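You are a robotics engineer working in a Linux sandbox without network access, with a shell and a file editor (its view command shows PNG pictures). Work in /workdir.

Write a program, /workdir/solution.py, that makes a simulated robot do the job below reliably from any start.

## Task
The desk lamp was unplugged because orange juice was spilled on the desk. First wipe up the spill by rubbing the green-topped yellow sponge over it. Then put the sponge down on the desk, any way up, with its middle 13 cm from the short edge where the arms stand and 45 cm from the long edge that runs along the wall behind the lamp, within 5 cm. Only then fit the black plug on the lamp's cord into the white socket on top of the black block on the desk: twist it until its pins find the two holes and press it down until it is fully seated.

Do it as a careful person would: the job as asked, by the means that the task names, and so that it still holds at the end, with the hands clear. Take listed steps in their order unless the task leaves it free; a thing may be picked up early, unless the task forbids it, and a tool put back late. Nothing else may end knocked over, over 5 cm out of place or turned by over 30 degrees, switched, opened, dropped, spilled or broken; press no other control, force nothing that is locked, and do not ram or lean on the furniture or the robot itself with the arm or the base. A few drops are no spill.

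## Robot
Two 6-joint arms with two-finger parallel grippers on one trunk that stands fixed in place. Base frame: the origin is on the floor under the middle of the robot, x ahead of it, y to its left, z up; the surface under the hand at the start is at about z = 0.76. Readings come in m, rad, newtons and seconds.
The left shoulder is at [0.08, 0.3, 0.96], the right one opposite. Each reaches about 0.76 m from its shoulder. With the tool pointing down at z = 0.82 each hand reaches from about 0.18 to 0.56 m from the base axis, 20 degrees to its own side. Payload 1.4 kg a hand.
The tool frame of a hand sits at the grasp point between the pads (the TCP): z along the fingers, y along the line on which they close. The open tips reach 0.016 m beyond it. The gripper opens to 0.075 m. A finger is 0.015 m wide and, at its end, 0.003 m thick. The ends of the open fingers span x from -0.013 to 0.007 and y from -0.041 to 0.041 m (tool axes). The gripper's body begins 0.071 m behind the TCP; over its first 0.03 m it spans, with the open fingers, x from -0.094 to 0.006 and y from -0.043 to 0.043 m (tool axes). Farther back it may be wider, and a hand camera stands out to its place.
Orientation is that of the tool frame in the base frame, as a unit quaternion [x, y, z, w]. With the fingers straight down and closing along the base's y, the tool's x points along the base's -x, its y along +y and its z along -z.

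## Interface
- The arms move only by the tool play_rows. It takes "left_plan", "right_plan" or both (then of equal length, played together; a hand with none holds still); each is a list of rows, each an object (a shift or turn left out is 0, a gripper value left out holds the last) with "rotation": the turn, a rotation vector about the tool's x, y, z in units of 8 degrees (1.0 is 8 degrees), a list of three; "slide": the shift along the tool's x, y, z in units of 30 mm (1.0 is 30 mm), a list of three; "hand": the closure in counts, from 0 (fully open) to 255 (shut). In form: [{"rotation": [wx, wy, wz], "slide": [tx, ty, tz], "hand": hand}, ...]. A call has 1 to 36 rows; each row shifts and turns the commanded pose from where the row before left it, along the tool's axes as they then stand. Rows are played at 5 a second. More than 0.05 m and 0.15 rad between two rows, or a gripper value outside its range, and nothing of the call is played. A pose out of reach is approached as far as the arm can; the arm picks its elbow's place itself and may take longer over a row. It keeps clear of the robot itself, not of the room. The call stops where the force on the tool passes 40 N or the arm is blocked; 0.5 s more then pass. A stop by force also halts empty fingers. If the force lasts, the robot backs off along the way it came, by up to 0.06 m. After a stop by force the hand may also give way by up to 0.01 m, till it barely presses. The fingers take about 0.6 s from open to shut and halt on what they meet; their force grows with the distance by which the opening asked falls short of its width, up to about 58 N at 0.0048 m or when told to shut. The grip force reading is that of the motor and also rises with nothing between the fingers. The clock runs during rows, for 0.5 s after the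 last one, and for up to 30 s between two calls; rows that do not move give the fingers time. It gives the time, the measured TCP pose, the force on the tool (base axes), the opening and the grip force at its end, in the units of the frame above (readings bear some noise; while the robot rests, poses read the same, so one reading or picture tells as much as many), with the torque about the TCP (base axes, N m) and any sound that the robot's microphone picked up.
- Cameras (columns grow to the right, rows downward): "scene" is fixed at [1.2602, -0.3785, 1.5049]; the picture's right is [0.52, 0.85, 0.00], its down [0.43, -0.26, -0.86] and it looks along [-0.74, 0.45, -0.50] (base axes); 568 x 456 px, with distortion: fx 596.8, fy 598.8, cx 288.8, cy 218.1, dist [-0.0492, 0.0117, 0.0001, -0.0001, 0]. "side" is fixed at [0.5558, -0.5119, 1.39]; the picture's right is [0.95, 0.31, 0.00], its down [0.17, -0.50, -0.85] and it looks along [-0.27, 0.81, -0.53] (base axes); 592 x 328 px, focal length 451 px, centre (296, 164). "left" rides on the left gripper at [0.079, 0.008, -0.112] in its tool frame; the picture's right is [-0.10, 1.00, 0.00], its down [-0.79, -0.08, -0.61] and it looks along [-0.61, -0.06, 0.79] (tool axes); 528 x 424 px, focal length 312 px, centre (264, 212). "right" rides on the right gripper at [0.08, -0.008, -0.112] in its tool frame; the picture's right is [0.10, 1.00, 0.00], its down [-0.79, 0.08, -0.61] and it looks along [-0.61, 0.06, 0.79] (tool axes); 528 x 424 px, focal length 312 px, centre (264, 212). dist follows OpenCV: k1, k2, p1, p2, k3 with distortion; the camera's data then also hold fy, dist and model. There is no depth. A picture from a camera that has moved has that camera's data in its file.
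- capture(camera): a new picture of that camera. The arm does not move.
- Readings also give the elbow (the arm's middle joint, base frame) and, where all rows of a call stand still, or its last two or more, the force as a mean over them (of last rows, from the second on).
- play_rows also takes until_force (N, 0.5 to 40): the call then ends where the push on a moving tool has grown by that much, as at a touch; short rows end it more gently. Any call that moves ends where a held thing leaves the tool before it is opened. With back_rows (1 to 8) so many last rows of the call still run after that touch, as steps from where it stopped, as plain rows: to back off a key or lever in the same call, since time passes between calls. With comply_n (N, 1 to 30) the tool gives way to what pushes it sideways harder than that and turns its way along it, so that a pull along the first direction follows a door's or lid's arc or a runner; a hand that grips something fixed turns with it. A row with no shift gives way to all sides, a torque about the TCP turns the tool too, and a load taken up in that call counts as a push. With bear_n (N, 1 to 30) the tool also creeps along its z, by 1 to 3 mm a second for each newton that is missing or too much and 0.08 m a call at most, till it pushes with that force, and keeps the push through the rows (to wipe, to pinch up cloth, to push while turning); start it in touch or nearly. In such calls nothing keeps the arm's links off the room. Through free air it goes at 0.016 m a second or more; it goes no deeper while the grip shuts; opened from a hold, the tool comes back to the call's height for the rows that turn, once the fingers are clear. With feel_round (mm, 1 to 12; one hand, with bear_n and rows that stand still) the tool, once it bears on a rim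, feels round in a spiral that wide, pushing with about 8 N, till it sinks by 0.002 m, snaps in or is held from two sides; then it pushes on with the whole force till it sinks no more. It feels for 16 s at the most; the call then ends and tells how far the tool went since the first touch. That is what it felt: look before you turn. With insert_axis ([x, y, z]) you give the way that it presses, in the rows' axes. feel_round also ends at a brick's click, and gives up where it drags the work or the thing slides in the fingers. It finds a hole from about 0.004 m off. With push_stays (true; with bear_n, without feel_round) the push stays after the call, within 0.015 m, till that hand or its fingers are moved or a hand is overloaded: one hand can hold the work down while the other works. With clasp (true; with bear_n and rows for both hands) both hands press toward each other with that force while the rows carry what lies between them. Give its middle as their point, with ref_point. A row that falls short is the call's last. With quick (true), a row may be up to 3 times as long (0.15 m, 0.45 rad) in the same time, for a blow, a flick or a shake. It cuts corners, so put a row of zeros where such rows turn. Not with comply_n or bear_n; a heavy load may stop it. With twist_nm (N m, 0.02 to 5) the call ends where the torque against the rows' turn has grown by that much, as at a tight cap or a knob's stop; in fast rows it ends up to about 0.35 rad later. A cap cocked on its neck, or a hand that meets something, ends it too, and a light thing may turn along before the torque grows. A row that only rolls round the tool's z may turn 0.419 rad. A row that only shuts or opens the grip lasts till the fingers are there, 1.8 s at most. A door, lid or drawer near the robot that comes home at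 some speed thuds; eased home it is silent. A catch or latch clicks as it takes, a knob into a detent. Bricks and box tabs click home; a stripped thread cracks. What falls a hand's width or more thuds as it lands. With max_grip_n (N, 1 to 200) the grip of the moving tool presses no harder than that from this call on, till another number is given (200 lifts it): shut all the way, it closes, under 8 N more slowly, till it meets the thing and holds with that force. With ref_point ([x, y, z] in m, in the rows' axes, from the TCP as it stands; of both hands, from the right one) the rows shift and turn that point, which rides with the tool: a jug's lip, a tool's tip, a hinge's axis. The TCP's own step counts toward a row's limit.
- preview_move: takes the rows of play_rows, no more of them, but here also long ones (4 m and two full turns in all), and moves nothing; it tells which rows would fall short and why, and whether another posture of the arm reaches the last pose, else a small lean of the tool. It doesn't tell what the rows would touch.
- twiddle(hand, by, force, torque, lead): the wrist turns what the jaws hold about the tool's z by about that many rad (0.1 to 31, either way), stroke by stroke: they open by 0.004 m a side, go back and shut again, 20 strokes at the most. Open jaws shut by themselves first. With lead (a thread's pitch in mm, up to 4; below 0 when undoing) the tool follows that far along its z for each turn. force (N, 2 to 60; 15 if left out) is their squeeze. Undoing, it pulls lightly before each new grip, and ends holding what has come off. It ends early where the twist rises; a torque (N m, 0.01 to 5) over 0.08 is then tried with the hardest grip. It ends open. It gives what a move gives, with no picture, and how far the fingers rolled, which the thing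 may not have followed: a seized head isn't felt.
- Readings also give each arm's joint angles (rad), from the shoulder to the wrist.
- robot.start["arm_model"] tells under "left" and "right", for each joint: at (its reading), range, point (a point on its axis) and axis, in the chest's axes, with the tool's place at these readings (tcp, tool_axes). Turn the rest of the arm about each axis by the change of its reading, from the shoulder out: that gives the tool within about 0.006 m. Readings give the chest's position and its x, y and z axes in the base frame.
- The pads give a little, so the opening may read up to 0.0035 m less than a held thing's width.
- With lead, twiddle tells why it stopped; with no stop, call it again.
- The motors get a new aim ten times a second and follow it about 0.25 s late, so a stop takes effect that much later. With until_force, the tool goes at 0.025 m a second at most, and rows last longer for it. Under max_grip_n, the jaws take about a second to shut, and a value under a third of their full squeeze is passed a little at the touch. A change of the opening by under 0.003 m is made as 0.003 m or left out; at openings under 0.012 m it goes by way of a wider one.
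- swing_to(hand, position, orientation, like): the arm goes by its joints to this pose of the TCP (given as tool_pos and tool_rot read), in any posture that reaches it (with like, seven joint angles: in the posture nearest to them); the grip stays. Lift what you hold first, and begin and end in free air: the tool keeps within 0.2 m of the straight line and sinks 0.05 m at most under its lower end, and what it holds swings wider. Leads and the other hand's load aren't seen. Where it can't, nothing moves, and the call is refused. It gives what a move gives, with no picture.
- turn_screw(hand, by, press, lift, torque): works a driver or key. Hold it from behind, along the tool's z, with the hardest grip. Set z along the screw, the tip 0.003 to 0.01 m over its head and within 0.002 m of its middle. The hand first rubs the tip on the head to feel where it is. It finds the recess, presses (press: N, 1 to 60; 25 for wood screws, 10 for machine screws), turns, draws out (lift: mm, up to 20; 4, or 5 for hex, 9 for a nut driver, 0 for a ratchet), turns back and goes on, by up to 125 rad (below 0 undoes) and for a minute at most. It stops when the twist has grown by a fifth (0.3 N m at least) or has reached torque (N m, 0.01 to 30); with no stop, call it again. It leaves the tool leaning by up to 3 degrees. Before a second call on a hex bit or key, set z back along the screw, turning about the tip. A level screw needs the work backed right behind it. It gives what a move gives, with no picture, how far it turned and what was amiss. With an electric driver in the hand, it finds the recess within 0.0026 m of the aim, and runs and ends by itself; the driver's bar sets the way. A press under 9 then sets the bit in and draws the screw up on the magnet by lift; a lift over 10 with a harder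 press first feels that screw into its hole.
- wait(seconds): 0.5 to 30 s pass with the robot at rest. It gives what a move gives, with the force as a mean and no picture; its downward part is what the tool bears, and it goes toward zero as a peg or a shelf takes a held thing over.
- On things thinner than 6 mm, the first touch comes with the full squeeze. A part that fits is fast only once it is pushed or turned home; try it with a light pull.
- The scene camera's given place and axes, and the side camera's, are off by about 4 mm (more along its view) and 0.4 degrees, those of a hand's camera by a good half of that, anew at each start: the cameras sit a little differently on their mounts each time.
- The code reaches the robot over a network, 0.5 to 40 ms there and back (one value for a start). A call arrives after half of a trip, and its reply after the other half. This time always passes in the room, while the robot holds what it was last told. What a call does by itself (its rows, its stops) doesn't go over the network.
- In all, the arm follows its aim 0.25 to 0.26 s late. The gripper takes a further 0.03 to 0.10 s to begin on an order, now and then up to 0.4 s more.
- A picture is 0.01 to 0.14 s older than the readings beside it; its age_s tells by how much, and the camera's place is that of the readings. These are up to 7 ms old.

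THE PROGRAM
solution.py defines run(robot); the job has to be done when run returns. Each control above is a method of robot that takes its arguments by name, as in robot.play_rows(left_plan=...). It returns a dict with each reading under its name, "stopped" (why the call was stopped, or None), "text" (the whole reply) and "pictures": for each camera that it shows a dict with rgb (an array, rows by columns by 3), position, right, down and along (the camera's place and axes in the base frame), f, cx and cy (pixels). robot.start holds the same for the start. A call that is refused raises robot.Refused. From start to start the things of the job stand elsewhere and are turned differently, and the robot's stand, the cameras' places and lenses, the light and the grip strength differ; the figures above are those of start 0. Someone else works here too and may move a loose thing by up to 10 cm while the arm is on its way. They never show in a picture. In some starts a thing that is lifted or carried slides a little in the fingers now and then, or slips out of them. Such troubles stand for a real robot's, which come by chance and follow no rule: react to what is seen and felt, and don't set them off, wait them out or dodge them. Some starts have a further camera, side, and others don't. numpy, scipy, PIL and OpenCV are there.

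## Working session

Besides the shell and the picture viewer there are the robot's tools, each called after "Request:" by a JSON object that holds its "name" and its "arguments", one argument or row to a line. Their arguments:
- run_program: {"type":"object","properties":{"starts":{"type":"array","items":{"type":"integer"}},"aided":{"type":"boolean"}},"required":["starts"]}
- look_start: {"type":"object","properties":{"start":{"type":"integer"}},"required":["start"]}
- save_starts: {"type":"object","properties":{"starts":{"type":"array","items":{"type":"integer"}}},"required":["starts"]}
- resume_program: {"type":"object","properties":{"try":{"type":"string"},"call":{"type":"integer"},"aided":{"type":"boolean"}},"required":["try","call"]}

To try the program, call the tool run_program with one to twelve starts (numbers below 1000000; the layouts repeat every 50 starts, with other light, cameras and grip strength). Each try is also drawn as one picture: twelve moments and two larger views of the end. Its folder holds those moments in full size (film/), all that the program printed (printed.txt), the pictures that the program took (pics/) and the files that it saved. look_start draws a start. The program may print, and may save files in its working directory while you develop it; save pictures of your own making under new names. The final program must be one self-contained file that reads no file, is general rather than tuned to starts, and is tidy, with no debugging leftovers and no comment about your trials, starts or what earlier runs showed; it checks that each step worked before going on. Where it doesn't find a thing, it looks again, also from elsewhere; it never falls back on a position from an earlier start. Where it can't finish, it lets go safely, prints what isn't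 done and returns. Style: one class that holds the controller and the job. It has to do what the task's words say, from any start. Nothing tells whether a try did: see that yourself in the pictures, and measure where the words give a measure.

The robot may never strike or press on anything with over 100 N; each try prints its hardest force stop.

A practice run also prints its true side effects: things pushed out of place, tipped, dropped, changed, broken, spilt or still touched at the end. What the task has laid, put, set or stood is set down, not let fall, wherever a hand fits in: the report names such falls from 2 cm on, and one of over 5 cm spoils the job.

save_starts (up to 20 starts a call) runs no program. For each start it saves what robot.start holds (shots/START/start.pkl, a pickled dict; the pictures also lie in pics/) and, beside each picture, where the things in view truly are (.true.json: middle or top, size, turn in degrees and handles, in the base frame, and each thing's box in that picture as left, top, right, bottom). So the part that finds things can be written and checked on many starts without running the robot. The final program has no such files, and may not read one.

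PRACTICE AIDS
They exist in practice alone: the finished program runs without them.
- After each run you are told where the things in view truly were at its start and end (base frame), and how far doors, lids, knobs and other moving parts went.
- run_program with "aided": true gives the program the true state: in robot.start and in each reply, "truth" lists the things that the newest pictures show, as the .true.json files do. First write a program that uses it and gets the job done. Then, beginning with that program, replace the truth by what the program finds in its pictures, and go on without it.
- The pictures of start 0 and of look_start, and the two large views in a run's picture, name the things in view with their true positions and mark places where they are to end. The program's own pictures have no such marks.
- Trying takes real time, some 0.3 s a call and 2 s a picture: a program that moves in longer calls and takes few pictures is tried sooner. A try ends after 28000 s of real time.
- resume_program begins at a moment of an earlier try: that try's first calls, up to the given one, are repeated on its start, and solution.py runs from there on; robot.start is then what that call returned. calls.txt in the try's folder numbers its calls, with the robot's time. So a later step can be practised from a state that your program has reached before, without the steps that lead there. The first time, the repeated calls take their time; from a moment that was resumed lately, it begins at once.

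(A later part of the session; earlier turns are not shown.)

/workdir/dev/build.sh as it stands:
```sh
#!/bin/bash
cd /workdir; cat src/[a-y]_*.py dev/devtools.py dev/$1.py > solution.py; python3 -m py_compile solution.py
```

```bash
cd /workdir && cat src/n_look.py src/o_room.py src/p_sponge.py; cat dev/full.py dev/rep.py
```

```text
    # ------------------------------------------------- looking and calibrating

    def place(self, view):
        """Put a hand camera's view where the calibration says that it was."""
        view.tool = p, axes = self.displaced(*view.read, view.joints, self.joint_error)
        shift, turn = self.mount[self.side]
        view.p = p + axes @ (shift + self.camera_error[:3])
        view.axes = axes @ rot(self.camera_error[3:]) @ turn

    def look(self):
        view = make_view(self.robot.capture(camera=self.side)["pictures"][self.side], self.gains[self.side])
        shift, turn = self.mount[self.side]
        axes = view.axes @ turn.T
        view.read, view.joints = (view.p - axes @ shift, axes), self.read_joints()
        view.opening, view.marks = self.opening(), None
        self.place(view)
        mask_hand(view, view.tool, view.opening, 4)
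        self.views.append(view)
        return view

    def look_from(self, target, swing, lean, height):
        """Picture a place, as nearly as the arm can from the side and slant that are asked."""
        options = product((1.0, 0.75, 0.5, 0.25, 0.0), np.arange(0, 60, 5))
        for share, extra in sorted(options, key=lambda option: option[1] + 40 * (1 - option[0])):
            axes = leaning(self.radial(target) + np.radians(swing * share), np.radians(min(lean + extra, 60)))
            gaze, camera = axes @ GAZE, axes @ self.mount[self.side][0]
            p = target - gaze * (target[2] - height - camera[2]) / gaze[2] - camera
            if self.margin(p, axes) > 0.15 and self.wall_room(p, axes) > 0.005:
                break
        else:
            return None
        self.travel(p, axes, opening=FULL_OPENING)
        self.rest(1)
        return self.look()

    def wall_room(self, p, axes):
        """How far the wrist stays from the wall."""
        if self.socket is None:
            return np.ones(np.shape(p)[:-1])
        return WALL_BEHIND_SOCKET - WRIST_RADIUS - (p - axes @ WRIST_TO_TCP - self.socket) @ heading(self.desk_azimuth + np.pi / 2)

    def mark_socket(self, view, guess, span):
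        view.marks = socket_marks(view, guess, span)
        return view.marks is not None

    def fingertips(self):
        """The tips of the open fingers, with the pixels at which most views show them."""
        (shift, turn), first = self.mount[self.side], self.first_views[self.side]
        camera, tips = Record(**{**vars(first), "p": shift, "axes": turn}), []
        wide = [first] + [view for view in self.views if view.opening > FULL_OPENING - 0.001]
        for tip in FINGERTIPS:
            found = [find_fingertip(view, project(camera, tip)) for view in wide[:20]]
            found = np.reshape([pixel for pixel in found if pixel is not None], (-1, 2))
            if len(found) >= 2 and np.median(abs(found - np.median(found, 0))) < 1:
                tips.append((tip, np.median(found, 0)))
        return tips

    def calibrate(self):
        """Fit the joints' and the camera's errors to all views of the socket and of the fingertips."""
        marked = [view for view in self.views if view.marks]
        spread = np.r_[np.radians([1, 1, 1, 3, 3, 3]), [0.003] * 3, np.radians([0.3] * 3)]
        tips = self.fingertips()

        def misfit(x):
            self.joint_error, self.camera_error = np.split(x[:12] * spread, 2)
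            parts = [x[:12], x[15:]]
            for view, play in zip(marked, x[15:].reshape(-1, 3)):
                self.place(view)
                parts.append(socket_misfit(view, view.marks, np.r_[x[12:14], SOCKET_Z] + 0.001 * play, x[14]))
            p, axes = marked[0].tool
            parts += [(project(marked[0], p + axes @ tip) - pixel) / 0.5 for tip, pixel in tips]
            return np.concatenate(parts)

        start = np.r_[np.r_[self.joint_error, self.camera_error] / spread, self.socket[:2], self.desk_azimuth,
                      np.zeros(3 * len(marked))]
        scale = np.r_[np.ones(12), 0.003, 0.003, 0.02, np.ones(3 * len(marked))]
        fit = least_squares(misfit, start, x_scale=scale, loss="soft_l1", f_scale=2.0, max_nfev=25)
        misfit(fit.x)
        self.socket, self.desk_azimuth = np.r_[fit.x[12:14], SOCKET_Z], fit.x[14]
        for view in self.views:
            self.place(view)
        return fit

    def find_socket(self, candidates):
        """Look at the likely places until one shows the socket, then at that from several sides."""
        for guess, swing in product(candidates, (0, 30)):
            view = self.look_from(guess, swing, 15, 0.94)
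            if view and self.mark_socket(view, guess, 0.06):
                break
        else:
            raise GiveUp("the socket was not found")
        holes = on_plane(view, view.marks.holes, SOCKET_Z)
        self.socket = holes.mean(0)
        self.desk_azimuth = self.radial(guess) + wrap(azimuth_of(holes[1] - holes[0]) - self.radial(guess), np.pi)
        self.calibrate()
        for swing, lean in ((-35, 30), (0, 45), (55, 40), (25, 15)):
            view = self.look_from(self.socket, swing, lean, 0.91)
            if view and self.mark_socket(view, self.socket, 0.03):
                self.calibrate()
        if sum(view.marks is not None for view in self.views) < 2:
            raise GiveUp("the socket could not be measured")

    def choose_arm(self, socket):
        """Take the arm that is nearer to the socket, and draw the other one back."""
        nearer, idle = sorted(SIDES, key=lambda side: np.linalg.norm(socket - self.shoulder(side)))
        self.side = idle
        self.park()
        self.side = nearer

    def park(self):
        self.travel(self.shoulder() + [0.23, 0.0, 0.03], leaning(0.0, 0.0), SAFE_Z + 0.05)

    # -------------------------------------------------------------------- room

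    def desk_axes(self):
        """Along the desk away from the arms, and across it toward the wall."""
        return heading(self.desk_azimuth), heading(self.desk_azimuth + np.pi / 2)

    def fixed_views(self):
        return [view for name, view in self.first_views.items() if name not in SIDES]

    def fresh_views(self):
        """New pictures from the fixed cameras."""
        return [make_view(self.robot.capture(camera=name)["pictures"][name], self.gains[name])
                for name in self.first_views if name not in SIDES]

    def find_corner(self):
        """Measure where the desk's short edge meets the long edge by the wall."""
        along, across = self.desk_axes()
        origin = np.r_[self.socket[:2], DESK_Z]
        beside = np.r_[np.linspace(-0.28, -0.09, 35), np.linspace(0.11, 0.22, 25)]
        for target in (origin - 0.3 * along - 0.3 * across, origin - 0.3 * along, origin - 0.15 * along):
            self.look_from(target, 0, 0, 0.99)
            views = self.views + self.fixed_views()
            long = edge_distance(views, origin, across, np.outer(beside, along), (0.04, 0.3))
            short = edge_distance(views, origin, -along, np.outer(np.linspace(-0.5, 0.03, 60), across), (0.1, 0.6))
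            if long and short:
                self.corner = origin + long * across - short * along
                return
        raise GiveUp("the desk's edges were not found")

    def map_desk(self):
        """Keep how far each place on the desk is from bulky things other than the socket and the sponge."""
        along, across = self.desk_axes()
        points = level_grid(self.corner + 0.35 * (along - across) + 0.005 * UP, 0.35, 0.005, self.desk_azimuth)
        bulky = bulky_things(self.views + self.fixed_views(), points) & (self.block_distance(points) > 0.05)
        bulky &= box_distance(points, self.sponge.middle, self.sponge.yaw, SPONGE_SIZE / 2) > 0.04
        self.bulky = 0.005 * cv2.distanceTransform((~bulky).astype(np.uint8), cv2.DIST_L2, 3)

    def block_distance(self, points):
        rise = (SOCKET_Z - DESK_Z) * UP
        return np.minimum(box_distance(points, self.socket - rise, self.desk_azimuth, rise + [PLATE_HALF, PLATE_HALF, 0]),
                          box_distance(points, self.socket - 1.16 * rise, self.desk_azimuth, rise + [BLOCK_HALF, BLOCK_HALF, 0]))

    def room_distance(self, points, sponge=True):
        """How far points are from the wall and from what stands on the desk, the plug aside."""
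        along, across = self.desk_axes()
        cells = np.clip(np.rint(np.stack([(points - self.corner) @ along, (points - self.corner) @ across + 0.7]) / 0.005), 0, 140)
        beside = self.bulky[tuple(cells.astype(int))]
        distances = [np.hypot(beside, np.maximum(points[..., 2] - DESK_Z - BULKY_HEIGHT, 0)), self.block_distance(points),
                     WALL_BEHIND_SOCKET - (points - self.socket) @ across]
        if sponge:
            distances.append(box_distance(points, self.sponge.middle, self.sponge.yaw, SPONGE_SIZE / 2))
        return np.min(distances, 0)

    @staticmethod
    def hand_balls(p, axes, opening, load):
        """The centres and radii of balls that cover the fingers, what they hold, and the hand at these poses."""
        finger = FINGER_BALLS + [0.0, opening / 2, 0.0, 0.0]
        balls = np.vstack([finger, finger * [1, -1, 1, 1]] + [load] * (load is not None) + [HAND_BALLS])
        return np.asarray(p)[..., None, :] + balls[:, :3] @ np.swapaxes(axes, -1, -2), balls[:, 3]

    def clearance(self, p, axes, opening, sponge=True, plug=False, load=None):
        """How far the hand stays from the room; its fingers may come down to the desk."""
        centres, radii = self.hand_balls(p, axes, opening, load)
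        distance = self.room_distance(centres, sponge)
        above = centres[..., 2] - DESK_Z + 0.008 * (np.arange(len(radii)) < 2 * len(FINGER_BALLS))
        if plug and self.plug is not None:
            distance = np.minimum(distance, box_distance(centres, np.r_[middle_of(self.plug)[:2], DESK_Z], 0.0, [0.025, 0.025, 0.09]))
        return np.minimum((np.minimum(distance, above) - radii).min(-1), self.wall_room(p, axes))

    # -------------------------------------------------------- sponge and spill

    def find_sponge(self, guess):
        """Look for the sponge where it was last thought to be, then wherever the other cameras show it."""
        for attempt, swing in enumerate((0, -40, 30, 0, -40, 30)):
            view = self.look_from([guess[0], guess[1], DESK_Z], swing, 0, 0.99 if attempt % 3 == 0 else 0.96)
            sponge = view and fit_sponge(view, guess, 0.13)
            if sponge:
                self.sponge = sponge
                return view
            guess = sponge_candidates([*filter(None, [view]), *self.fresh_views()])[attempt // 4][0]
        raise GiveUp("the sponge was not found")

    def sponge_goal(self):
        along, across = self.desk_axes()
        return self.corner + GOAL_FROM_SHORT_EDGE * along - GOAL_FROM_LONG_EDGE * across + UP * SPONGE_SIZE[2] / 2

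    def best_azimuth(self, places, lean, near):
        """The azimuth in which the hand, holding the sponge, best reaches all of these places, and its merit."""
        azimuths = self.radial(places[0]) + np.radians(np.arange(-90, 91, 10))
        axes = leaning(azimuths, lean)[:, None]
        merit = np.minimum(self.margin(places, axes) / 0.25, self.clearance(places, axes, 0.05, False, True) / 0.015)
        merit = np.minimum(merit.min(1), 1.0) - 0.05 * abs(wrap(azimuths - near)) - 0.1 * abs(azimuths - azimuths[9])
        return azimuths[merit.argmax()], merit.max()

    def plan_sponge(self, errands):
        """The pose in which to take the sponge by its long sides so that the hand also reaches these places."""
        plans = []
        for flip, lean, shift in product((0.0, np.pi), np.radians(np.arange(0, 51, 5)), (0.0, 0.012)):
            azimuth = self.sponge.yaw + flip
            axes = leaning(azimuth, lean)
            offset = UP * (0.016 * np.cos(lean) - 0.005) - heading(azimuth) * (0.01 * np.sin(lean) + shift)
            way = self.sponge.middle + offset + np.outer([0.0, 1.0], 0.02 * UP - 0.05 * axes[:, 2])
            merits = [self.margin(way, axes).min() / 0.2, self.clearance(way, axes, FULL_OPENING, False, True).min() / 0.012]
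            for place in errands:
                nearer = np.r_[place[:2], way[0, 2]] - heading(self.radial(place)) * (0.01 * np.sin(lean) + shift)
                merits.append(self.best_azimuth(nearer[None], lean, self.radial(place))[1])
            plans.append((min(*merits, 1.0) + 0.2 * min(merits[0], 1.0) - 0.15 * abs(lean - 0.45) - 8 * shift, flip, lean, offset))
        _, flip, lean, offset = max(plans, key=lambda plan: plan[0])
        return Record(azimuth=self.sponge.yaw + flip, lean=lean, offset=offset)

    def take_sponge(self, errands):
        """Pick the sponge up; tell how it sits in the hand."""
        for attempt in range(6):
            if attempt:
                self.find_sponge(self.sponge.middle)
            plan = self.plan_sponge(errands)
            axes = leaning(plan.azimuth, plan.lean)
            self.travel(self.sponge.middle + plan.offset + 0.02 * UP - 0.05 * axes[:, 2], axes, opening=FULL_OPENING, within=0.005)
            seen = fit_sponge(self.look(), self.sponge.middle, 0.05) or attempt > 1 and self.sponge
            if not seen or np.linalg.norm(seen.middle - self.sponge.middle) > 0.02:
                continue
            turn = wrap(seen.yaw - plan.azimuth, np.pi)
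            self.sponge, axes, self.lead = seen, rot(UP * turn) @ axes, np.zeros(6)
            p = seen.middle + rot(UP * turn) @ plan.offset
            if self.approach(p + 0.018 * UP - 0.022 * axes[:, 2], axes, [0.005 * UP - 0.01 * axes[:, 2]], 0.003):
                seen = fit_sponge(self.look(), seen.middle, 0.03)
                if seen is not None and np.linalg.norm(seen.middle - self.sponge.middle) > 0.008:
                    continue
                if self.approach(p, axes, [], 0.004):
                    self.grip(0.0, max_grip_n=SPONGE_GRIP)
                    if 0.02 < self.opening() < 0.064:
                        p, axes = self.pose()
                        return Record(lean=plan.lean, middle=axes.T @ (self.sponge.middle - p) * [1, 0, 1])
            self.let_go(back=0.04 * UP)
        raise GiveUp("the sponge could not be picked up")

    def bring_sponge(self, hold, middle, axes):
        """Carry the sponge low over the desk and lower it onto a place; tell whether it is still in the hand."""
        p = middle - axes @ hold.middle
        arrived = self.travel(p + 0.012 * UP, axes, p[2] + 0.018, SPONGE_BALLS, step=0.02)
        self.sponge.middle = np.r_[(self.pose()[0] + self.pose()[1] @ hold.middle)[:2], middle[2]]
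        return arrived and self.follow([self.bearing(self.as_read(p, axes), hold.middle, -2 * UP)] * 2, 0.008) and self.holding()

    def wipe(self, hold, juice, force):
        """Rub the sponge to and fro over the juice; tell whether it stayed in the hand."""
        middle = np.r_[(juice.min(0) + juice.max(0))[:2] / 2, DESK_Z + SPONGE_SIZE[2] / 2]
        around = middle + 0.04 * heading(np.arange(4) * np.pi / 2)
        azimuth, _ = self.best_azimuth(around, hold.lean, azimuth_of(self.pose()[1][:, 1]) - np.pi / 2)
        axes, frame = leaning(azimuth, hold.lean), rot(UP * azimuth)
        local = (juice - middle) @ frame
        low, high = local.min(0), local.max(0)
        along = (low[0] + high[0]) / 2 + max((high[0] - low[0]) / 2 - 0.02, 0.012) * np.array([-1, 1])
        across = (low[1] + high[1]) / 2 + max((high[1] - low[1]) / 2 + 0.005, 0.03) * np.array([-1, 1, -1])
        stops = [self.free_for_sponge(hold, middle + frame @ [lane, side, 0.0], middle, azimuth) for lane in along for side in across]
        if not self.bring_sponge(hold, stops[0], axes):
            return False
        depth = 0.003
        for stroke in (stops[:3], stops[3:], stops[:3], stops[3:]):
            poses = [self.as_read(stop - axes @ hold.middle - depth * UP, axes) for stop in stroke]
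            self.follow([self.bearing(pose, hold.middle, -force * UP) for pose in poses], 0.015)
            self.sponge.middle = np.r_[(self.pose()[0] + self.pose()[1] @ hold.middle)[:2], middle[2]]
            if self.state["stopped"] or not self.holding():
                return False
            depth += np.clip(0.0005 * (force - self.force()[2]), -0.002, 0.002)
        return True

    def free_for_sponge(self, hold, stop, middle, azimuth):
        """The place nearest to the end of a stroke that the arm reaches with the sponge clear of the block and the plug."""
        axes = leaning(azimuth, hold.lean)
        for share in np.linspace(1, 0, 11):
            place = middle + share * (stop - middle)
            rim = sponge_corners(place, azimuth)[::2]
            rim = np.vstack([rim, (rim[:, None] + rim[None]).reshape(-1, 3) / 2])
            beside_plug = self.plug is None or box_distance(middle_of(self.plug), place, azimuth, SPONGE_SIZE * [0.5, 0.5, 9]) > 0.025
            if beside_plug and self.room_distance(rim, sponge=False).min() > 0.006 and self.margin(place - axes @ hold.middle, axes) > 0.05:
                break
        return place

    def put_sponge_down(self, hold):
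        """Set the sponge down where it belongs and let go of it."""
        goal = self.sponge_goal()
        azimuth, _ = self.best_azimuth(goal[None], hold.lean, azimuth_of(self.pose()[1][:, 1]) - np.pi / 2)
        self.bring_sponge(hold, goal, leaning(azimuth, hold.lean))

    def look_for_juice(self, place, half, least, spill=None):
        """The points of the desk round a place that are wet; with a spill, only those near it."""
        along, across = self.desk_axes()
        points = level_grid([place[0], place[1], DESK_Z], half, 0.002, self.desk_azimuth)
        views = [self.look_from(points[len(points) // 2, len(points) // 2], swing, 0, 0.99) for swing in (-25, 25)]
        views = [*filter(None, views), *self.fresh_views()]
        allowed = ((points - self.corner) @ along > 0.008) & (self.room_distance(points, sponge=False) > 0.008)
        if spill is not None:
            allowed &= cKDTree(spill).query(points)[0] < 0.035
        return find_juice(views, points, allowed, self.sponge, least)

    def clean_up(self):
        """Wipe until the desk looks dry, and leave the sponge in its place."""
        along, across = self.desk_axes()
        for place in (self.sponge.middle, self.socket - 0.1 * along - 0.2 * across, self.socket - 0.3 * across):
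            juice = self.look_for_juice(place, 0.2, 0.0004)
            if len(juice):
                break
        else:
            raise GiveUp("the spill was not found")
        spill, wipes = juice, 0
        for _ in range(8):
            hold = self.take_sponge([self.sponge_goal(), juice.mean(0)] if len(juice) else [self.sponge_goal()])
            if len(juice) == 0 or self.wipe(hold, juice, 5.0 + 2.0 * wipes):
                wipes += len(juice) > 0
                self.put_sponge_down(hold)
            self.let_go(back=0.04 * UP)
            self.find_sponge(self.sponge.middle)
            if len(juice) and wipes:
                juice = self.look_for_juice(spill.mean(0), 0.13, 0.00012 * wipes ** 2, spill)
            if len(juice) == 0 and np.linalg.norm(self.sponge.middle - self.sponge_goal()) < 0.025:
                return
        raise GiveUp("juice is left on the desk" if len(juice) else "the sponge is not in its place")
class Full(Dev):
    def find_plug(s):
        p=super().find_plug(); t=s.thing('lamp plug'); a=p.axes
        s.say('plug',p.face*1000,'tilt %.0f pins %.0f match %.2f sure %.2f n%d'%(np.degrees(np.arccos(min(a[2,2],1))),np.degrees(azimuth_of(a[:,0]))%180,p.match,p.sure,len(p.faces)),t and (t['centre'],t.get('yaw'),t.get('tilt'))); return p
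    def plan_shift(s,*a):
        r=super().plan_shift(*a); s.say('shift %.2f'%r[0],r[2].face*1000,'tilt %.0f'%np.degrees(np.arccos(min(r[2].axes[2,2],1)))); return r
    def take_plug(s,plug,g):
        s.say('take',g.neck,'%.0f'%np.degrees(g.lean),'merit %.2f'%s.pick_merit(plug,pick(g,np.newaxis))[0]); s.note(plug=vars(plug),grasp=vars(g))
        h=super().take_plug(plug,g); s.show('took' if h else 'MISSED'); 
        if h: s.note(hold=vars(h))
        return h
    def inspect_plug(s,hold,rolls):
        h=super().inspect_plug(hold,rolls)
        if h: s.say('inspect',(h.face-hold.face)*1000,np.degrees(rotvec(hold.axes.T@h.axes)),'%.2f'%h.match); s.note(hold={k:v for k,v in vars(h).items() if k!='view'})
        else: s.show('LOST')
        return h
    def sight(s,hold):
        r=super().sight(hold); s.show('sight off %s slip %d track %s'%((tips_of(s.plug)-s.socket)*1000,r[0] is not hold,(r[1]-s.socket)*1000 if r[1] is not s.socket else 0)); return r
    def bear(s,point,force,*a,**k):
        r=super().bear(point,force,*a,**k)
        if -force[2]>14: s.say('  press %.0f'%-force[2],s.state[s.side+'_wrist_force'])
        return r
    def set_plug_down(s,*a): r=super().set_plug_down(*a); s.show('laid'); return r
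    def regrip(s,hold,stand,g):
        r=super().regrip(hold,stand,g); s.show('regrip %s expect %.0f'%(bool(r),np.degrees(azimuth_of(stand.axes[:,0]))%180))
        if r: s.note(hold=vars(r))
        return r
    def socket_attitude(s,g):
        r=super().socket_attitude(g); s.say('attitude %.2f tilt %.0f'%(r[0],np.degrees(np.arccos(min(r[1][2,2],1))))); return r
    def plug_in_socket(s):
        p=super().plug_in_socket(); s.show('gap %s'%(p and '%.1f match %.2f'%(p.gap*1000,p.match))); return p
    def find_sponge(s,g):
        v=super().find_sponge(g); t=s.thing('sponge'); s.say('sponge',s.sponge.middle*1000,'%.0f'%np.degrees(s.sponge.yaw),t and (t['centre'],t.get('yaw'),t.get('tilt'))); return v
    def take_sponge(s,e):
        h=super().take_sponge(e); s.show('took sponge','sponge'); return h
    def wipe(s,*a):
        r=super().wipe(*a); s.show('wiped %s'%r,'sponge'); return r
    def put_sponge_down(s,h): super().put_sponge_down(h); s.show('put goal %s'%(s.sponge_goal()*1000),'sponge')
    def look_for_juice(s,*a):
        j=super().look_for_juice(*a); s.say('juice %.1f cm2'%(len(j)*0.04),j.mean(0)*1000 if len(j) else ''); return j
    def clean_up(s):
        if not SKIP_WIPE: super().clean_up()
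SKIP_WIPE=False
def run(robot):
    d=Full(robot)
    try: d.run()
    finally: d.save()
import sys,glob,re
# rep.py RUN [starts...] : compact traces
run=sys.argv[1]; want=sys.argv[2:]
for r in sorted(glob.glob(f'/workdir/runs/{run}_start*'),key=lambda r:int(r.split('start')[1])):
    n=r.split('start')[1]; L=open(r+'/trace.txt').read().split('\n') if glob.glob(r+'/trace.txt') else []
    if n in want:
        print('==',n); print('\n'.join(re.sub(r'\s+',' ',l).replace(', None','').replace('[ ','[')[:175] for l in L))
    elif not want:
        out=[]
        for l in L:
            w=l.split()
            if len(w)<2: continue
            k=w[1]
            if k=='!': out.append('snap' if 'snap' in l else 'thud' if 'thud' in l else '!reach' if 'reach' in l else '!blocked' if 'blocked' in l else '!force' if 'force' in l else '!'+l[-50:])
            elif k=='juice': out.append('J'+w[2])
            elif k=='wiped': out.append('W' if w[2]=='True' else 'wipe-lost')
            elif k=='plug': out.append('P(t%s m%s)'%(re.search(r'tilt (\S+)',l)[1],re.search(r'match (\S+)',l)[1]))
            elif k=='take': out.append('take(%s%s %s)'%('' if w[2]=='True' else 'ring',w[3],w[5]))
            elif k=='sight': out.append('s(%s%s)'%(','.join('%.0f'%float(x) for x in re.search(r'off \[(.*?)\]',l)[1].split()),' slip' if 'slip 1' in l else ''))
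            elif k=='regrip': out.append('RG'+w[2][0])
            elif k=='attitude': out.append('a'+w[2])
            elif k=='press': out.append('p'+w[2])
            elif k=='gap': out.append('gap'+w[2])
            elif k=='shift': out.append('shift'+w[2])
            elif k=='took' and w[2]=='sponge': out.append('S')
            elif k in('MISSED','LOST','laid','put','PIVOT'): out.append(k)
        print(n,':',' '.join(out),'| calls',L[-2].split()[0] if len(L)>1 else '')
```

```bash
cd /workdir && cat src/e_plug.py; cat dev/devtools.py
```

```text
# ------------------------------------------------------------------------ plug
# A plug's pose is the middle of its face and its axes: x through the pins, z toward the cord.

def behind_plug(points, eye, both_ways=False):
    """Whether the plug's body lies on the line of sight to points; all in the plug's frame."""
    depths = np.arange(-0.048, 0.049 if both_ways else 0.0, 0.002)
    probes = points[..., None, :] + depths[:, None] * unit(points - eye)[..., None, :]
    radius = np.interp(probes[..., 2], *PLUG_PROFILE[1:].T, left=0.0, right=0.0)
    return (np.hypot(probes[..., 0], probes[..., 1]) < radius).any(-1)


def plug_contour(view, face, axes):
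    """Points on the outline of the plug's body as a view shows it, and their outward normals."""
    eye = (view.p - face) @ axes
    edges = np.diff(PLUG_PROFILE, axis=0)
    facets = unit(edges[:, ::-1] * [-1, 1])
    around = heading(np.arange(48) * np.pi / 24 + azimuth_of(eye))
    rims = PLUG_PROFILE[1:-1, :1, None] * UP + PLUG_PROFILE[1:-1, 1:, None] * around
    slopes = facets[:, :1, None] * UP + facets[:, 1:, None] * around
    below, above = (slopes[:-1] * (rims - eye)).sum(-1), (slopes[1:] * (rims - eye)).sum(-1)
    on = below * above < 0
    on[3:, 1::2] = False
    points, normals = [rims[on]], [unit(slopes[:-1] * abs(above)[..., None] + slopes[1:] * abs(below)[..., None])[on]]
    s = np.arange(0.0015, 0.039, 0.0024)
    radius, facet = np.interp(s, *PLUG_PROFILE[1:].T), facets[np.searchsorted(PLUG_PROFILE[:, 0], s) - 1]
    cosine = (radius + facet[:, 0] / facet[:, 1] * (s - eye[2])) / max(np.hypot(*eye[:2]), 1e-6)
    for sign in (-1, 1):
        outward = heading(azimuth_of(eye) + sign * np.arccos(np.clip(cosine, -1, 1)))
        points.append((s[:, None] * UP + radius[:, None] * outward)[abs(cosine) < 1])
        normals.append((facet[:, :1] * UP + facet[:, 1:] * outward)[abs(cosine) < 1])
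    points, normals = np.vstack(points), np.vstack(normals)
    keep = ~behind_plug(points + 0.0008 * normals, eye, True)
    return face + points[keep] @ axes.T, normals[keep] @ axes.T


def glow(view):
    """A picture in which the plug is darker than the wood, its shadow and the socket's plate."""
    if not hasattr(view, "glow"):
        red, blue = view.rgb[..., 0], view.rgb[..., 2]
        view.glow = np.sqrt(blur(np.maximum(1.7 * red - 0.9 * blue, 0), 0.6) + 6)
    return view.glow


def rest_height(axes):
    """How high the face of a plug that rests on the desk in this attitude is above it."""
    up = axes[2]
    body = PLUG_PROFILE[:, 1] * np.hypot(up[0], up[1]) - PLUG_PROFILE[:, 0] * up[2]
    return max(body.max(), (PIN_LENGTH - PIN_RADIUS) * up[2] + PIN_RADIUS + PIN_OFFSET * abs(up[0]) * (up[2] < 0.95))


def plug_candidates(views, points, allowed, count):
    """Where on a level grid a dark thing of the plug's size may be, best first."""
    cell = np.linalg.norm(points[0, 1] - points[0, 0])
    best = np.full(allowed.shape, -1.0)
    for height in (0.018, 0.034):
        dark, weight = gather(views, points + height * UP, lambda rgb: (1 - woodiness(rgb)) * ramp(rgb[..., 1], 150, 110))
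        wood, _ = gather(views, points + height * UP, woodiness)
        best = np.maximum(best, mean_within(dark, weight, 0, 0.012 / cell, 0.3)
                          + 0.5 * mean_within(wood, weight, 0.03 / cell, 0.04 / cell, 0.5) - 0.5)
    return [(points[at] + 0.026 * UP, value) for at, value in peaks(np.where(allowed, best, -1.0), count, 10)]


def search_plug(views, guess, span, floor):
    """The likeliest poses in which the plug rests at this height near a guess."""
    shifts = level_grid(np.zeros(3), span, 0.003).reshape(-1, 3)
    attitudes = [(0.0, 0.0)] + [(tilt, azimuth) for tilt in np.radians([12, 30, 48, 62, 76, 90, 104])
                                for azimuth in np.arange(0, 2 * np.pi, np.pi / (4 if tilt < 0.3 else 10))]
    found = []
    for tilt, azimuth in attitudes:
        axes = rot(UP * azimuth) @ rot([tilt, 0.0, 0.0])
        face = np.r_[(guess - PLUG_MIDDLE * axes[:, 2])[:2], floor + rest_height(axes)]
        score = np.zeros(len(shifts))
        for view in views:
            points, normals = (part[::2] for part in plug_contour(view, face, axes))
            moved = (project(view, face + shifts) - project(view, face))[:, None]
            inner, outer = project(view, points - 0.0025 * normals) + moved, project(view, points + 0.0025 * normals) + moved
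            rise = np.clip(sample(glow(view), outer) - sample(glow(view), inner), -3.0, 4.0)
            rise = np.maximum(rise, -0.6 * rise * lit_before_dark(view, inner, outer))
            score += ((rise - 3.0 * sample(wood_of(view), inner)) * sample(view.clear, outer)).mean(1)
        found.append(Record(score=score.max(), face=face + shifts[score.argmax()], axes=axes, swell=0.0))
    return sorted(found, key=lambda plug: -plug.score)[:5]


def wood_of(view):
    if not hasattr(view, "wood"):
        view.wood = woodiness(blur(view.rgb, 0.6))
    return view.wood


def lit_before_dark(view, inner, outer):
    """Whether a part of the plug catches the light and has something darker behind it."""
    return ramp(sample(glow(view), inner) - sample(glow(view), outer), 0.3, 1.0) * (1 - sample(wood_of(view), inner))


def pin_contour(view, face, axes):
    """Points on the outlines of the pins as a view shows them, and their outward normals."""
    eye = (view.p - face) @ axes
    ends = np.array([[sign * PIN_OFFSET, 0.0, PIN_RADIUS - PIN_LENGTH] for sign in (-1, 1)])[:, None]
    across = unit(np.cross(UP, ends - eye))
    angles = np.radians(np.r_[[-90] * 6, -60:61:20, [90] * 6])[:, None]
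    rises = np.r_[np.linspace(0.014, 0, 6), np.zeros(7), np.linspace(0, 0.014, 6)][:, None]
    normals = (np.sin(angles) * across + np.cos(angles) * unit(np.cross(across, ends - eye))).reshape(-1, 3)
    points = (ends + rises * UP).reshape(-1, 3) + PIN_RADIUS * normals
    keep = ~behind_plug(points + 0.0012 * UP, eye, True)
    return face + points[keep] @ axes.T, normals[keep] @ axes.T


def edge_offsets(view, points, normals, reach, shiny=False):
    """How far outward the picture's edge lies from each point of an outline, and how clear it is."""
    step = 0.0002
    offsets = np.arange(-round(reach / step) - 4, round(reach / step) + 5) * step
    pixels = project(view, points[:, None] + offsets[:, None] * normals[:, None])
    width = np.linalg.norm(points[0] - view.p) / view.focal[0]
    level = np.sqrt(sample(view.rgb, pixels) @ PIN_CONTRASTS + 30) if shiny else sample(glow(view), pixels)
    rise = gaussian_filter1d(level, (0.8 if shiny else 0.6) * width / step, axis=1, order=1) * width / step
    if shiny:
        rise = np.linalg.norm(rise, axis=-1)
    else:
        rise = np.maximum(rise, -0.7 * rise * lit_before_dark(view, pixels[:, 0], pixels[:, -1])[:, None])
    at = (np.minimum(rise, 1.5 + 0.2 * (rise - 1.5)) * np.exp(-0.5 * (offsets / reach) ** 2))[:, 4:-4].argmax(1) + 4
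    each = np.arange(len(points))
    for _ in range(3):
        at = np.clip(at + np.sign(rise[each, at + 1] - rise[each, at - 1]).astype(int), 1, len(offsets) - 2)
    clear = ramp(rise[each, at], 0.15, 0.6) * (sample(view.clear, pixels).min(1) > 0.5) * (abs(offsets[at]) <= reach)
    return offsets[at], clear


def fit_plug(views, start, spread, reaches=(0.004, 0.003, 0.002, 0.0015, 0.0012), play=0.0, expected=None, pins=False):
    """Draw the plug's outline onto the pictures' edges.

    The spread tells how far its middle, its attitude and the swell of its outline may be from what
    is expected; the play, how far each view may be off on its own.
    """
    expected = expected or start
    spread = np.r_[spread, [max(play, 1e-6)] * 3 * len(views)]
    middle, axes, swell, shifts = middle_of(start), start.axes, start.swell, np.zeros((len(views), 3))
    for reach in reaches:
        rows, offsets, weights = [], [], []
        for (k, view), shiny in product(enumerate(views), (False, True)[:1 + (pins and reach < 0.0025)]):
            face = middle - PLUG_MIDDLE * axes[:, 2] + shifts[k]
            points, normals = (pin_contour if shiny else plug_contour)(view, face, axes)
            if len(points):
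                offset, clear = edge_offsets(view, points + (not shiny) * swell * normals, normals, reach, shiny)
                row = np.zeros((len(points), len(spread)))
                row[:, :3] = row[:, 7 + 3 * k:10 + 3 * k] = normals
                row[:, 3:6], row[:, 6] = np.cross(points - middle, normals), not shiny
                rows.append(row), offsets.append(offset), weights.append(clear)
        rows, offsets, weights = np.vstack(rows), np.concatenate(offsets), np.concatenate(weights)
        off = np.r_[middle - middle_of(expected), rotvec(axes @ expected.axes.T), swell - expected.swell, shifts.ravel()]
        change = np.zeros(len(spread))
        for _ in range(4):
            trust = weights / (1 + ((offsets - rows @ change) / (0.35 * reach)) ** 2) ** 2 / 0.0006 ** 2
            change = np.linalg.solve(rows.T * trust @ rows + np.diag(spread ** -2.0), rows.T * trust @ offsets - off / spread ** 2)
        middle, axes, swell = middle + change[:3], rot(change[3:6]) @ axes, swell + change[6]
        shifts = shifts + change[7:].reshape(-1, 3)
    face, misses = middle - PLUG_MIDDLE * axes[:, 2], offsets - rows @ change
    return Record(face=face, axes=axes, swell=swell, faces=face + shifts, match=(weights * (abs(misses) < 0.0007)).mean(),
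                  score=(weights * np.exp(-0.5 * (misses / 0.0003) ** 2)).sum() - 0.5 * (((off + change) / spread) ** 2).sum())


def middle_of(plug):
    return plug.face + PLUG_MIDDLE * plug.axes[:, 2]


def tips_of(plug):
    return plug.face - PIN_LENGTH * plug.axes[:, 2]


def moved_plug(plug, shift, turn=(0.0, 0.0, 0.0)):
    """The plug, shifted and turned about its middle."""
    middle, spin = middle_of(plug), rot(turn)
    moved = {name: middle + shift + (getattr(plug, name) - middle) @ spin.T for name in ("face", "cord") if hasattr(plug, name)}
    return Record(**{**vars(plug), **moved, "axes": spin @ plug.axes})


def fit_held_plug(views, hold, rolls):
    """The plug's pose in the tool's frame, where it may have slid and turned between the pads."""
    views = [Record(**{**vars(view), "p": (view.p - view.tool[0]) @ view.tool[1], "axes": view.tool[1].T @ view.axes})
             for view in views]
    spread = [0.003, 0.002, 0.003, 0.15, 0.15, 0.15, 0.0002]
    starts = [moved_plug(hold, [x, 0.0, z], [0.0, tilt, 0.0])
              for x, z, tilt in product((0.0, -0.007, 0.007), (0.0, -0.007, 0.007), (0.0, -0.3, 0.3))]
    body = max((fit_plug(views, start, spread, expected=hold) for start in starts), key=lambda fit: fit.score)
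    fits = []
    for roll in rolls:
        start, expected = (moved_plug(plug, 0.0, roll * plug.axes[:, 2]) for plug in (body, hold))
        fits.append(fit_plug(views, start, spread, (0.002, 0.0015, 0.001, 0.001), expected=expected, pins=True))
    return max(zip(fits, rolls), key=lambda pair: pair[0].score - min(15.0 * abs(pair[1]), 7.0))[0]


def mask_plug(view, face, axes):
    """Mark the part of a picture that the plug covers."""
    covered = np.zeros(view.clear.shape, np.uint8)
    pins = pin_contour(view, face, axes)[0]
    sides = (pins - face) @ axes[:, 0] > 0
    for outline in (plug_contour(view, face, axes)[0], pins[sides], pins[~sides]):
        if len(outline):
            cv2.fillConvexPoly(covered, cv2.convexHull(np.rint(project(view, outline)).astype(np.int32)), 1)
    return Record(**{**vars(view), "clear": view.clear * (1 - cv2.dilate(covered, np.ones((7, 7), np.uint8)))})


def pin_evidence(view, face, axes, rolls):
    """For each roll of the plug about its axis: the sum of the edge strength along its pins, and how much of them shows."""
    eye = (view.p - face) @ axes
    middles = (PIN_OFFSET * heading(np.stack([rolls, rolls + np.pi], 1))[:, :, None]
               - np.linspace(0.002, PIN_LENGTH - 0.002, 11)[:, None] * UP)
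    across = unit(np.cross(UP, middles - eye))
    pixels = project(view, face + (middles[..., None, :] + PIN_RADIUS * np.array([-1.6, -0.45, 0.45, 1.6])[:, None]
                                   * across[..., None, :]) @ axes.T)
    level = np.sqrt(sample(view.rgb, pixels) + 6)
    sides = np.linalg.norm(level[..., [0, 3], :] - level[..., [1, 2], :], axis=-1)
    shown = ~behind_plug(middles + 0.0015 * UP, eye, True) & (sample(view.clear, pixels).min(-1) > 0.5)
    return (np.minimum(sides.min(-1) + 0.3 * sides.max(-1), 4.0) * shown).sum((1, 2)), shown.sum((1, 2))


def roll_plug(views, plug, favour):
    """Turn a fitted plug about its axis to where the pictures show its pins; favour rates the pins' directions."""
    rolls = np.radians(np.arange(0, 180, 2))
    total, shown = np.sum([pin_evidence(view, face, plug.axes, rolls) for view, face in zip(views, plug.faces)], 0)
    score = gaussian_filter1d(total / (shown + 10), 1.5, mode="wrap") + favour(heading(rolls) @ plug.axes.T)
    best = rolls[score.argmax()]
    plug.axes, plug.rolls = plug.axes @ rot(UP * best), np.roll(score, -score.argmax())
    plug.sure = score.max() - score[abs(wrap(rolls - best, np.pi)) > 0.45].max()
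    return plug


def trace_cord(views, plug, onward):
    """Follow the first stretch of the cord from the plug's back, as points; in the end it runs onward and down."""
    step, turns = 0.007, np.arange(8) * np.pi / 4
    bends = np.vstack([[0.0, 0.0]] + [size * heading(turns + 2 * size)[:, :2] for size in (0.17, 0.4, 0.7)])
    paths = (plug.face + (PLUG_PROFILE[-1, 0] + 0.003) * plug.axes[:, 2])[None, None]
    ways, scores = plug.axes[None, :, 2], np.zeros(1)
    for count in range(18):
        first = unit(np.cross(ways, [0.36, 0.48, 0.8]))
        ways = unit(ways[:, None] + bends[:, :1] * first[:, None] + bends[:, 1:] * np.cross(ways, first)[:, None])
        ends = paths[:, None, -1] + step * ways
        scores = (scores[:, None] - (2.0 + 0.3 * count) * (bends ** 2).sum(1) - 20.0 * (ends[..., 2] < DESK_Z)
                  + 0.8 * (count > 2) * np.minimum(ways @ onward, 0.5) - 1.5 * (count > 5) * np.maximum(ways[..., 2], 0))
        for view, face in zip(views, plug.faces):
            across = 0.0055 * unit(np.cross(ways, ends - view.p))
            pixels = project(view, ends + face - plug.face + np.array([-1, 0, 1])[:, None, None, None] * across)
            left, middle, right = sample(glow(view), pixels)
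            scores += (np.clip(np.minimum(left, right) - middle, -0.5, 3.0) - 2.0 * sample(wood_of(view), pixels[1])
                       ) * sample(view.clear, pixels).min(0)
        order = np.argsort(-scores.ravel())
        order = order[np.sort(np.unique(np.rint(ends.reshape(-1, 3)[order] / 0.002), axis=0, return_index=True)[1])[:400]]
        paths = np.concatenate([paths[order // len(bends)], ends.reshape(-1, 1, 3)[order]], 1)
        ways, scores = ways.reshape(-1, 3)[order], scores.ravel()[order]
    return paths[0, :15]


def measure_gap(view, socket, azimuth):
    """The plug that a view shows upright on the socket, with the gap under its face; None if there is none."""
    axes = rot(UP * azimuth)
    seen = track_socket(mask_plug(mask_plug(view, socket, axes), socket + PIN_LENGTH * UP, axes), socket, azimuth)
    starts = [Record(face=(seen.middle if seen else socket) + gap * UP, axes=axes, swell=-0.0003) for gap in np.arange(0, 0.021, 0.004)]
    plug = max((fit_plug([view], start, [0.0005, 0.0005, 0.01, 0.03, 0.03, 0.01, 0.0002]) for start in starts), key=lambda fit: fit.score)
    plug.gap = plug.face[2] - starts[0].face[2]
    return plug if plug.match > 0.3 else None


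def plug_grasps(neck_leans, ring_leans, step):
    """Tool poses in the plug's frame that take it by the neck or by the wide ring, from all round."""
    turn, lean, neck = np.array([(turn, lean, neck) for neck, leans in ((1, neck_leans), (0, ring_leans))
                                 for lean in leans for turn in range(0, 360, step)], float).T
    turn, lean, neck = np.radians(turn), np.radians(lean), neck > 0
    axes = leaning(turn, lean)
    height = np.where(neck, 0.0215 + 0.01 * np.cos(lean) + 0.008 * np.sin(lean), 0.008)
    return Record(p=height[:, None] * UP - axes @ PINCH_POINT, axes=axes, lean=lean, neck=neck, deep=neck & (lean < 1.28),
                  width=np.where(neck, 0.024, 0.036), opening=np.where(neck, 0.042, 0.052))


def as_grasps(hold, grasp):
    """A measured hold as a list of one grasp."""
    return pick(Record(**{**vars(grasp), "p": -hold.face @ hold.axes, "axes": hold.axes.T}), np.newaxis)


def all_round(grasp):
    """A list of one grasp, turned about the plug's axis in even steps."""
    turns = np.array([rot(UP * turn) for turn in np.radians(range(0, 360, 5))])
    grasps = pick(grasp, np.zeros(len(turns), int))
    grasps.p, grasps.axes = turns @ grasp.p[0], turns @ grasp.axes[0]
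    return grasps


def pick(record, index):
    return Record(**{name: np.asarray(values)[index] for name, values in vars(record).items()})


def tool_at(face, axes, grasp):
    """Where the tool is when it holds a plug that has this pose."""
    return face + grasp.p @ axes.T, axes @ grasp.axes


def cord_pinch(p, axes, cord):
    """How far the closing fingers, or the palm, would push the cord aside."""
    x, y, z = np.moveaxis((cord - p[..., None, :]) @ axes, -1, 0)
    between = np.minimum(0.006 - x, 0.695 * (x + 0.004) - 0.719 * (z - 0.016)) + 0.004
    return np.maximum(np.minimum(between, np.maximum(abs(y) - 0.009, -0.065 - z)), 0).max(-1)


def stood_up(plug):
    axis = plug.axes[:, 2]
    return moved_plug(plug, 0.0, unit(np.cross(axis, UP)) * np.arccos(min(axis[2], 1.0)))


def put_plug(plug, spot, turn):
    """The plug, turned about the vertical, as it touches the desk at a spot."""
    shift = np.r_[(spot - middle_of(plug))[:2], DESK_Z + rest_height(plug.axes) - plug.face[2]]
    return moved_plug(plug, shift, turn * UP)

import pickle, time
np.set_printoptions(precision=1,suppress=True,linewidth=200,floatmode='fixed')
class Tap:
    """Records every reply, for offline replay."""
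    def __init__(s,robot): s.robot=robot; s.start=robot.start; s.Refused=robot.Refused; s.log=[]; s.truth=robot.start.get('truth')
    def __getattr__(s,name):
        def call(**k):
            r=getattr(s.robot,name)(**k); s.log.append((name,k,r)); s.truth=r.get('truth') or s.truth
            if r.get('stopped') or 'out of reach' in r['text'] or 'heard' in r['text']:
                s.say('  !',(r.get('stopped') or '')[:70],[l[:60] for l in r['text'].split('\n') if 'reach' in l or 'heard' in l])
            return r
        return call
    def say(s,*a):
        open('trace.txt','a').write('%3d '%len(s.log)+' '.join(str(x) for x in a)+'\n')
class Dev(LampJob):
    def __init__(s,robot): super().__init__(Tap(robot)); s.say=s.robot.say
    def show(s,tag='',what='lamp plug'):
        r=s.state; k=s.side; p,R=s.pose(); t=s.thing(what)
        s.say(tag,'p',p*1000,'az %.0f lean %.0f'%(np.degrees(azimuth_of(R[:,1]))-90,np.degrees(np.arccos(-R[2,2]))),'F',r[k+'_wrist_force'],'w',r[k+'_grip_width'],t and (t['centre'],t.get('yaw'),t.get('tilt')))
    def thing(s,n):
        for t in s.robot.truth or []:
            if t['name']==n: return t
    def note(s,**k): s.robot.log.append(('note',k,s.state))
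    def save(s): pickle.dump((s.robot.start,s.robot.log,dict(joint_error=s.joint_error,camera_error=s.camera_error,socket=s.socket,desk_azimuth=s.desk_azimuth,corner=s.corner,bulky=s.bulky,sponge=s.sponge)),open('log.pkl','wb'))
def prep(d):
    V=list(d.first_views.values()); sp=sponge_candidates(V)[0][0]
    C=[c for c,_ in socket_candidates(V) if np.linalg.norm(c-sp)<0.45]
    d.choose_arm(C[0]); d.find_socket(C); d.find_sponge(sp); d.find_corner(); d.map_desk()
def resumed(robot,run,upto):
    """Dev only: a job object with the calibration and commanded poses of an earlier run."""
    start,log,cal=pickle.load(open('/workdir/runs/%s/log.pkl'%run,'rb'))
    now=robot.start
    class R:
        def __init__(s): s.start=start; s.Refused=robot.Refused
        def __getattr__(s,n): return getattr(robot,n)
    d=Dev(R()); vars(d).update(cal); d.notes=[]; n=0
    d.side=min(SIDES,key=lambda side:np.linalg.norm(d.socket-d.shoulder(side)))
    for name,k,r in log:
        if name=='note': d.notes.append(k); continue
        n+=1
        if n>upto: break
        if name=='play_rows':
            d.state=r
            for side in SIDES:
                p,A=d.aim[side]
                for row in k.get(side+'_plan',[]):
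                    p,A=p+A@np.array(row['slide'])*0.03,A@rot(np.array(row['rotation'])*np.radians(8))
                d.aim[side]=(p,A)
                if side+'_plan' in k and (r['stopped'] or 'out of reach' in r['text']): d.aim[side]=d.read_pose(side)
    d.robot.truth=now.get('truth')
    return d
```

```bash
cd /workdir && bash dev/build.sh full && echo built
```

```text
built
```

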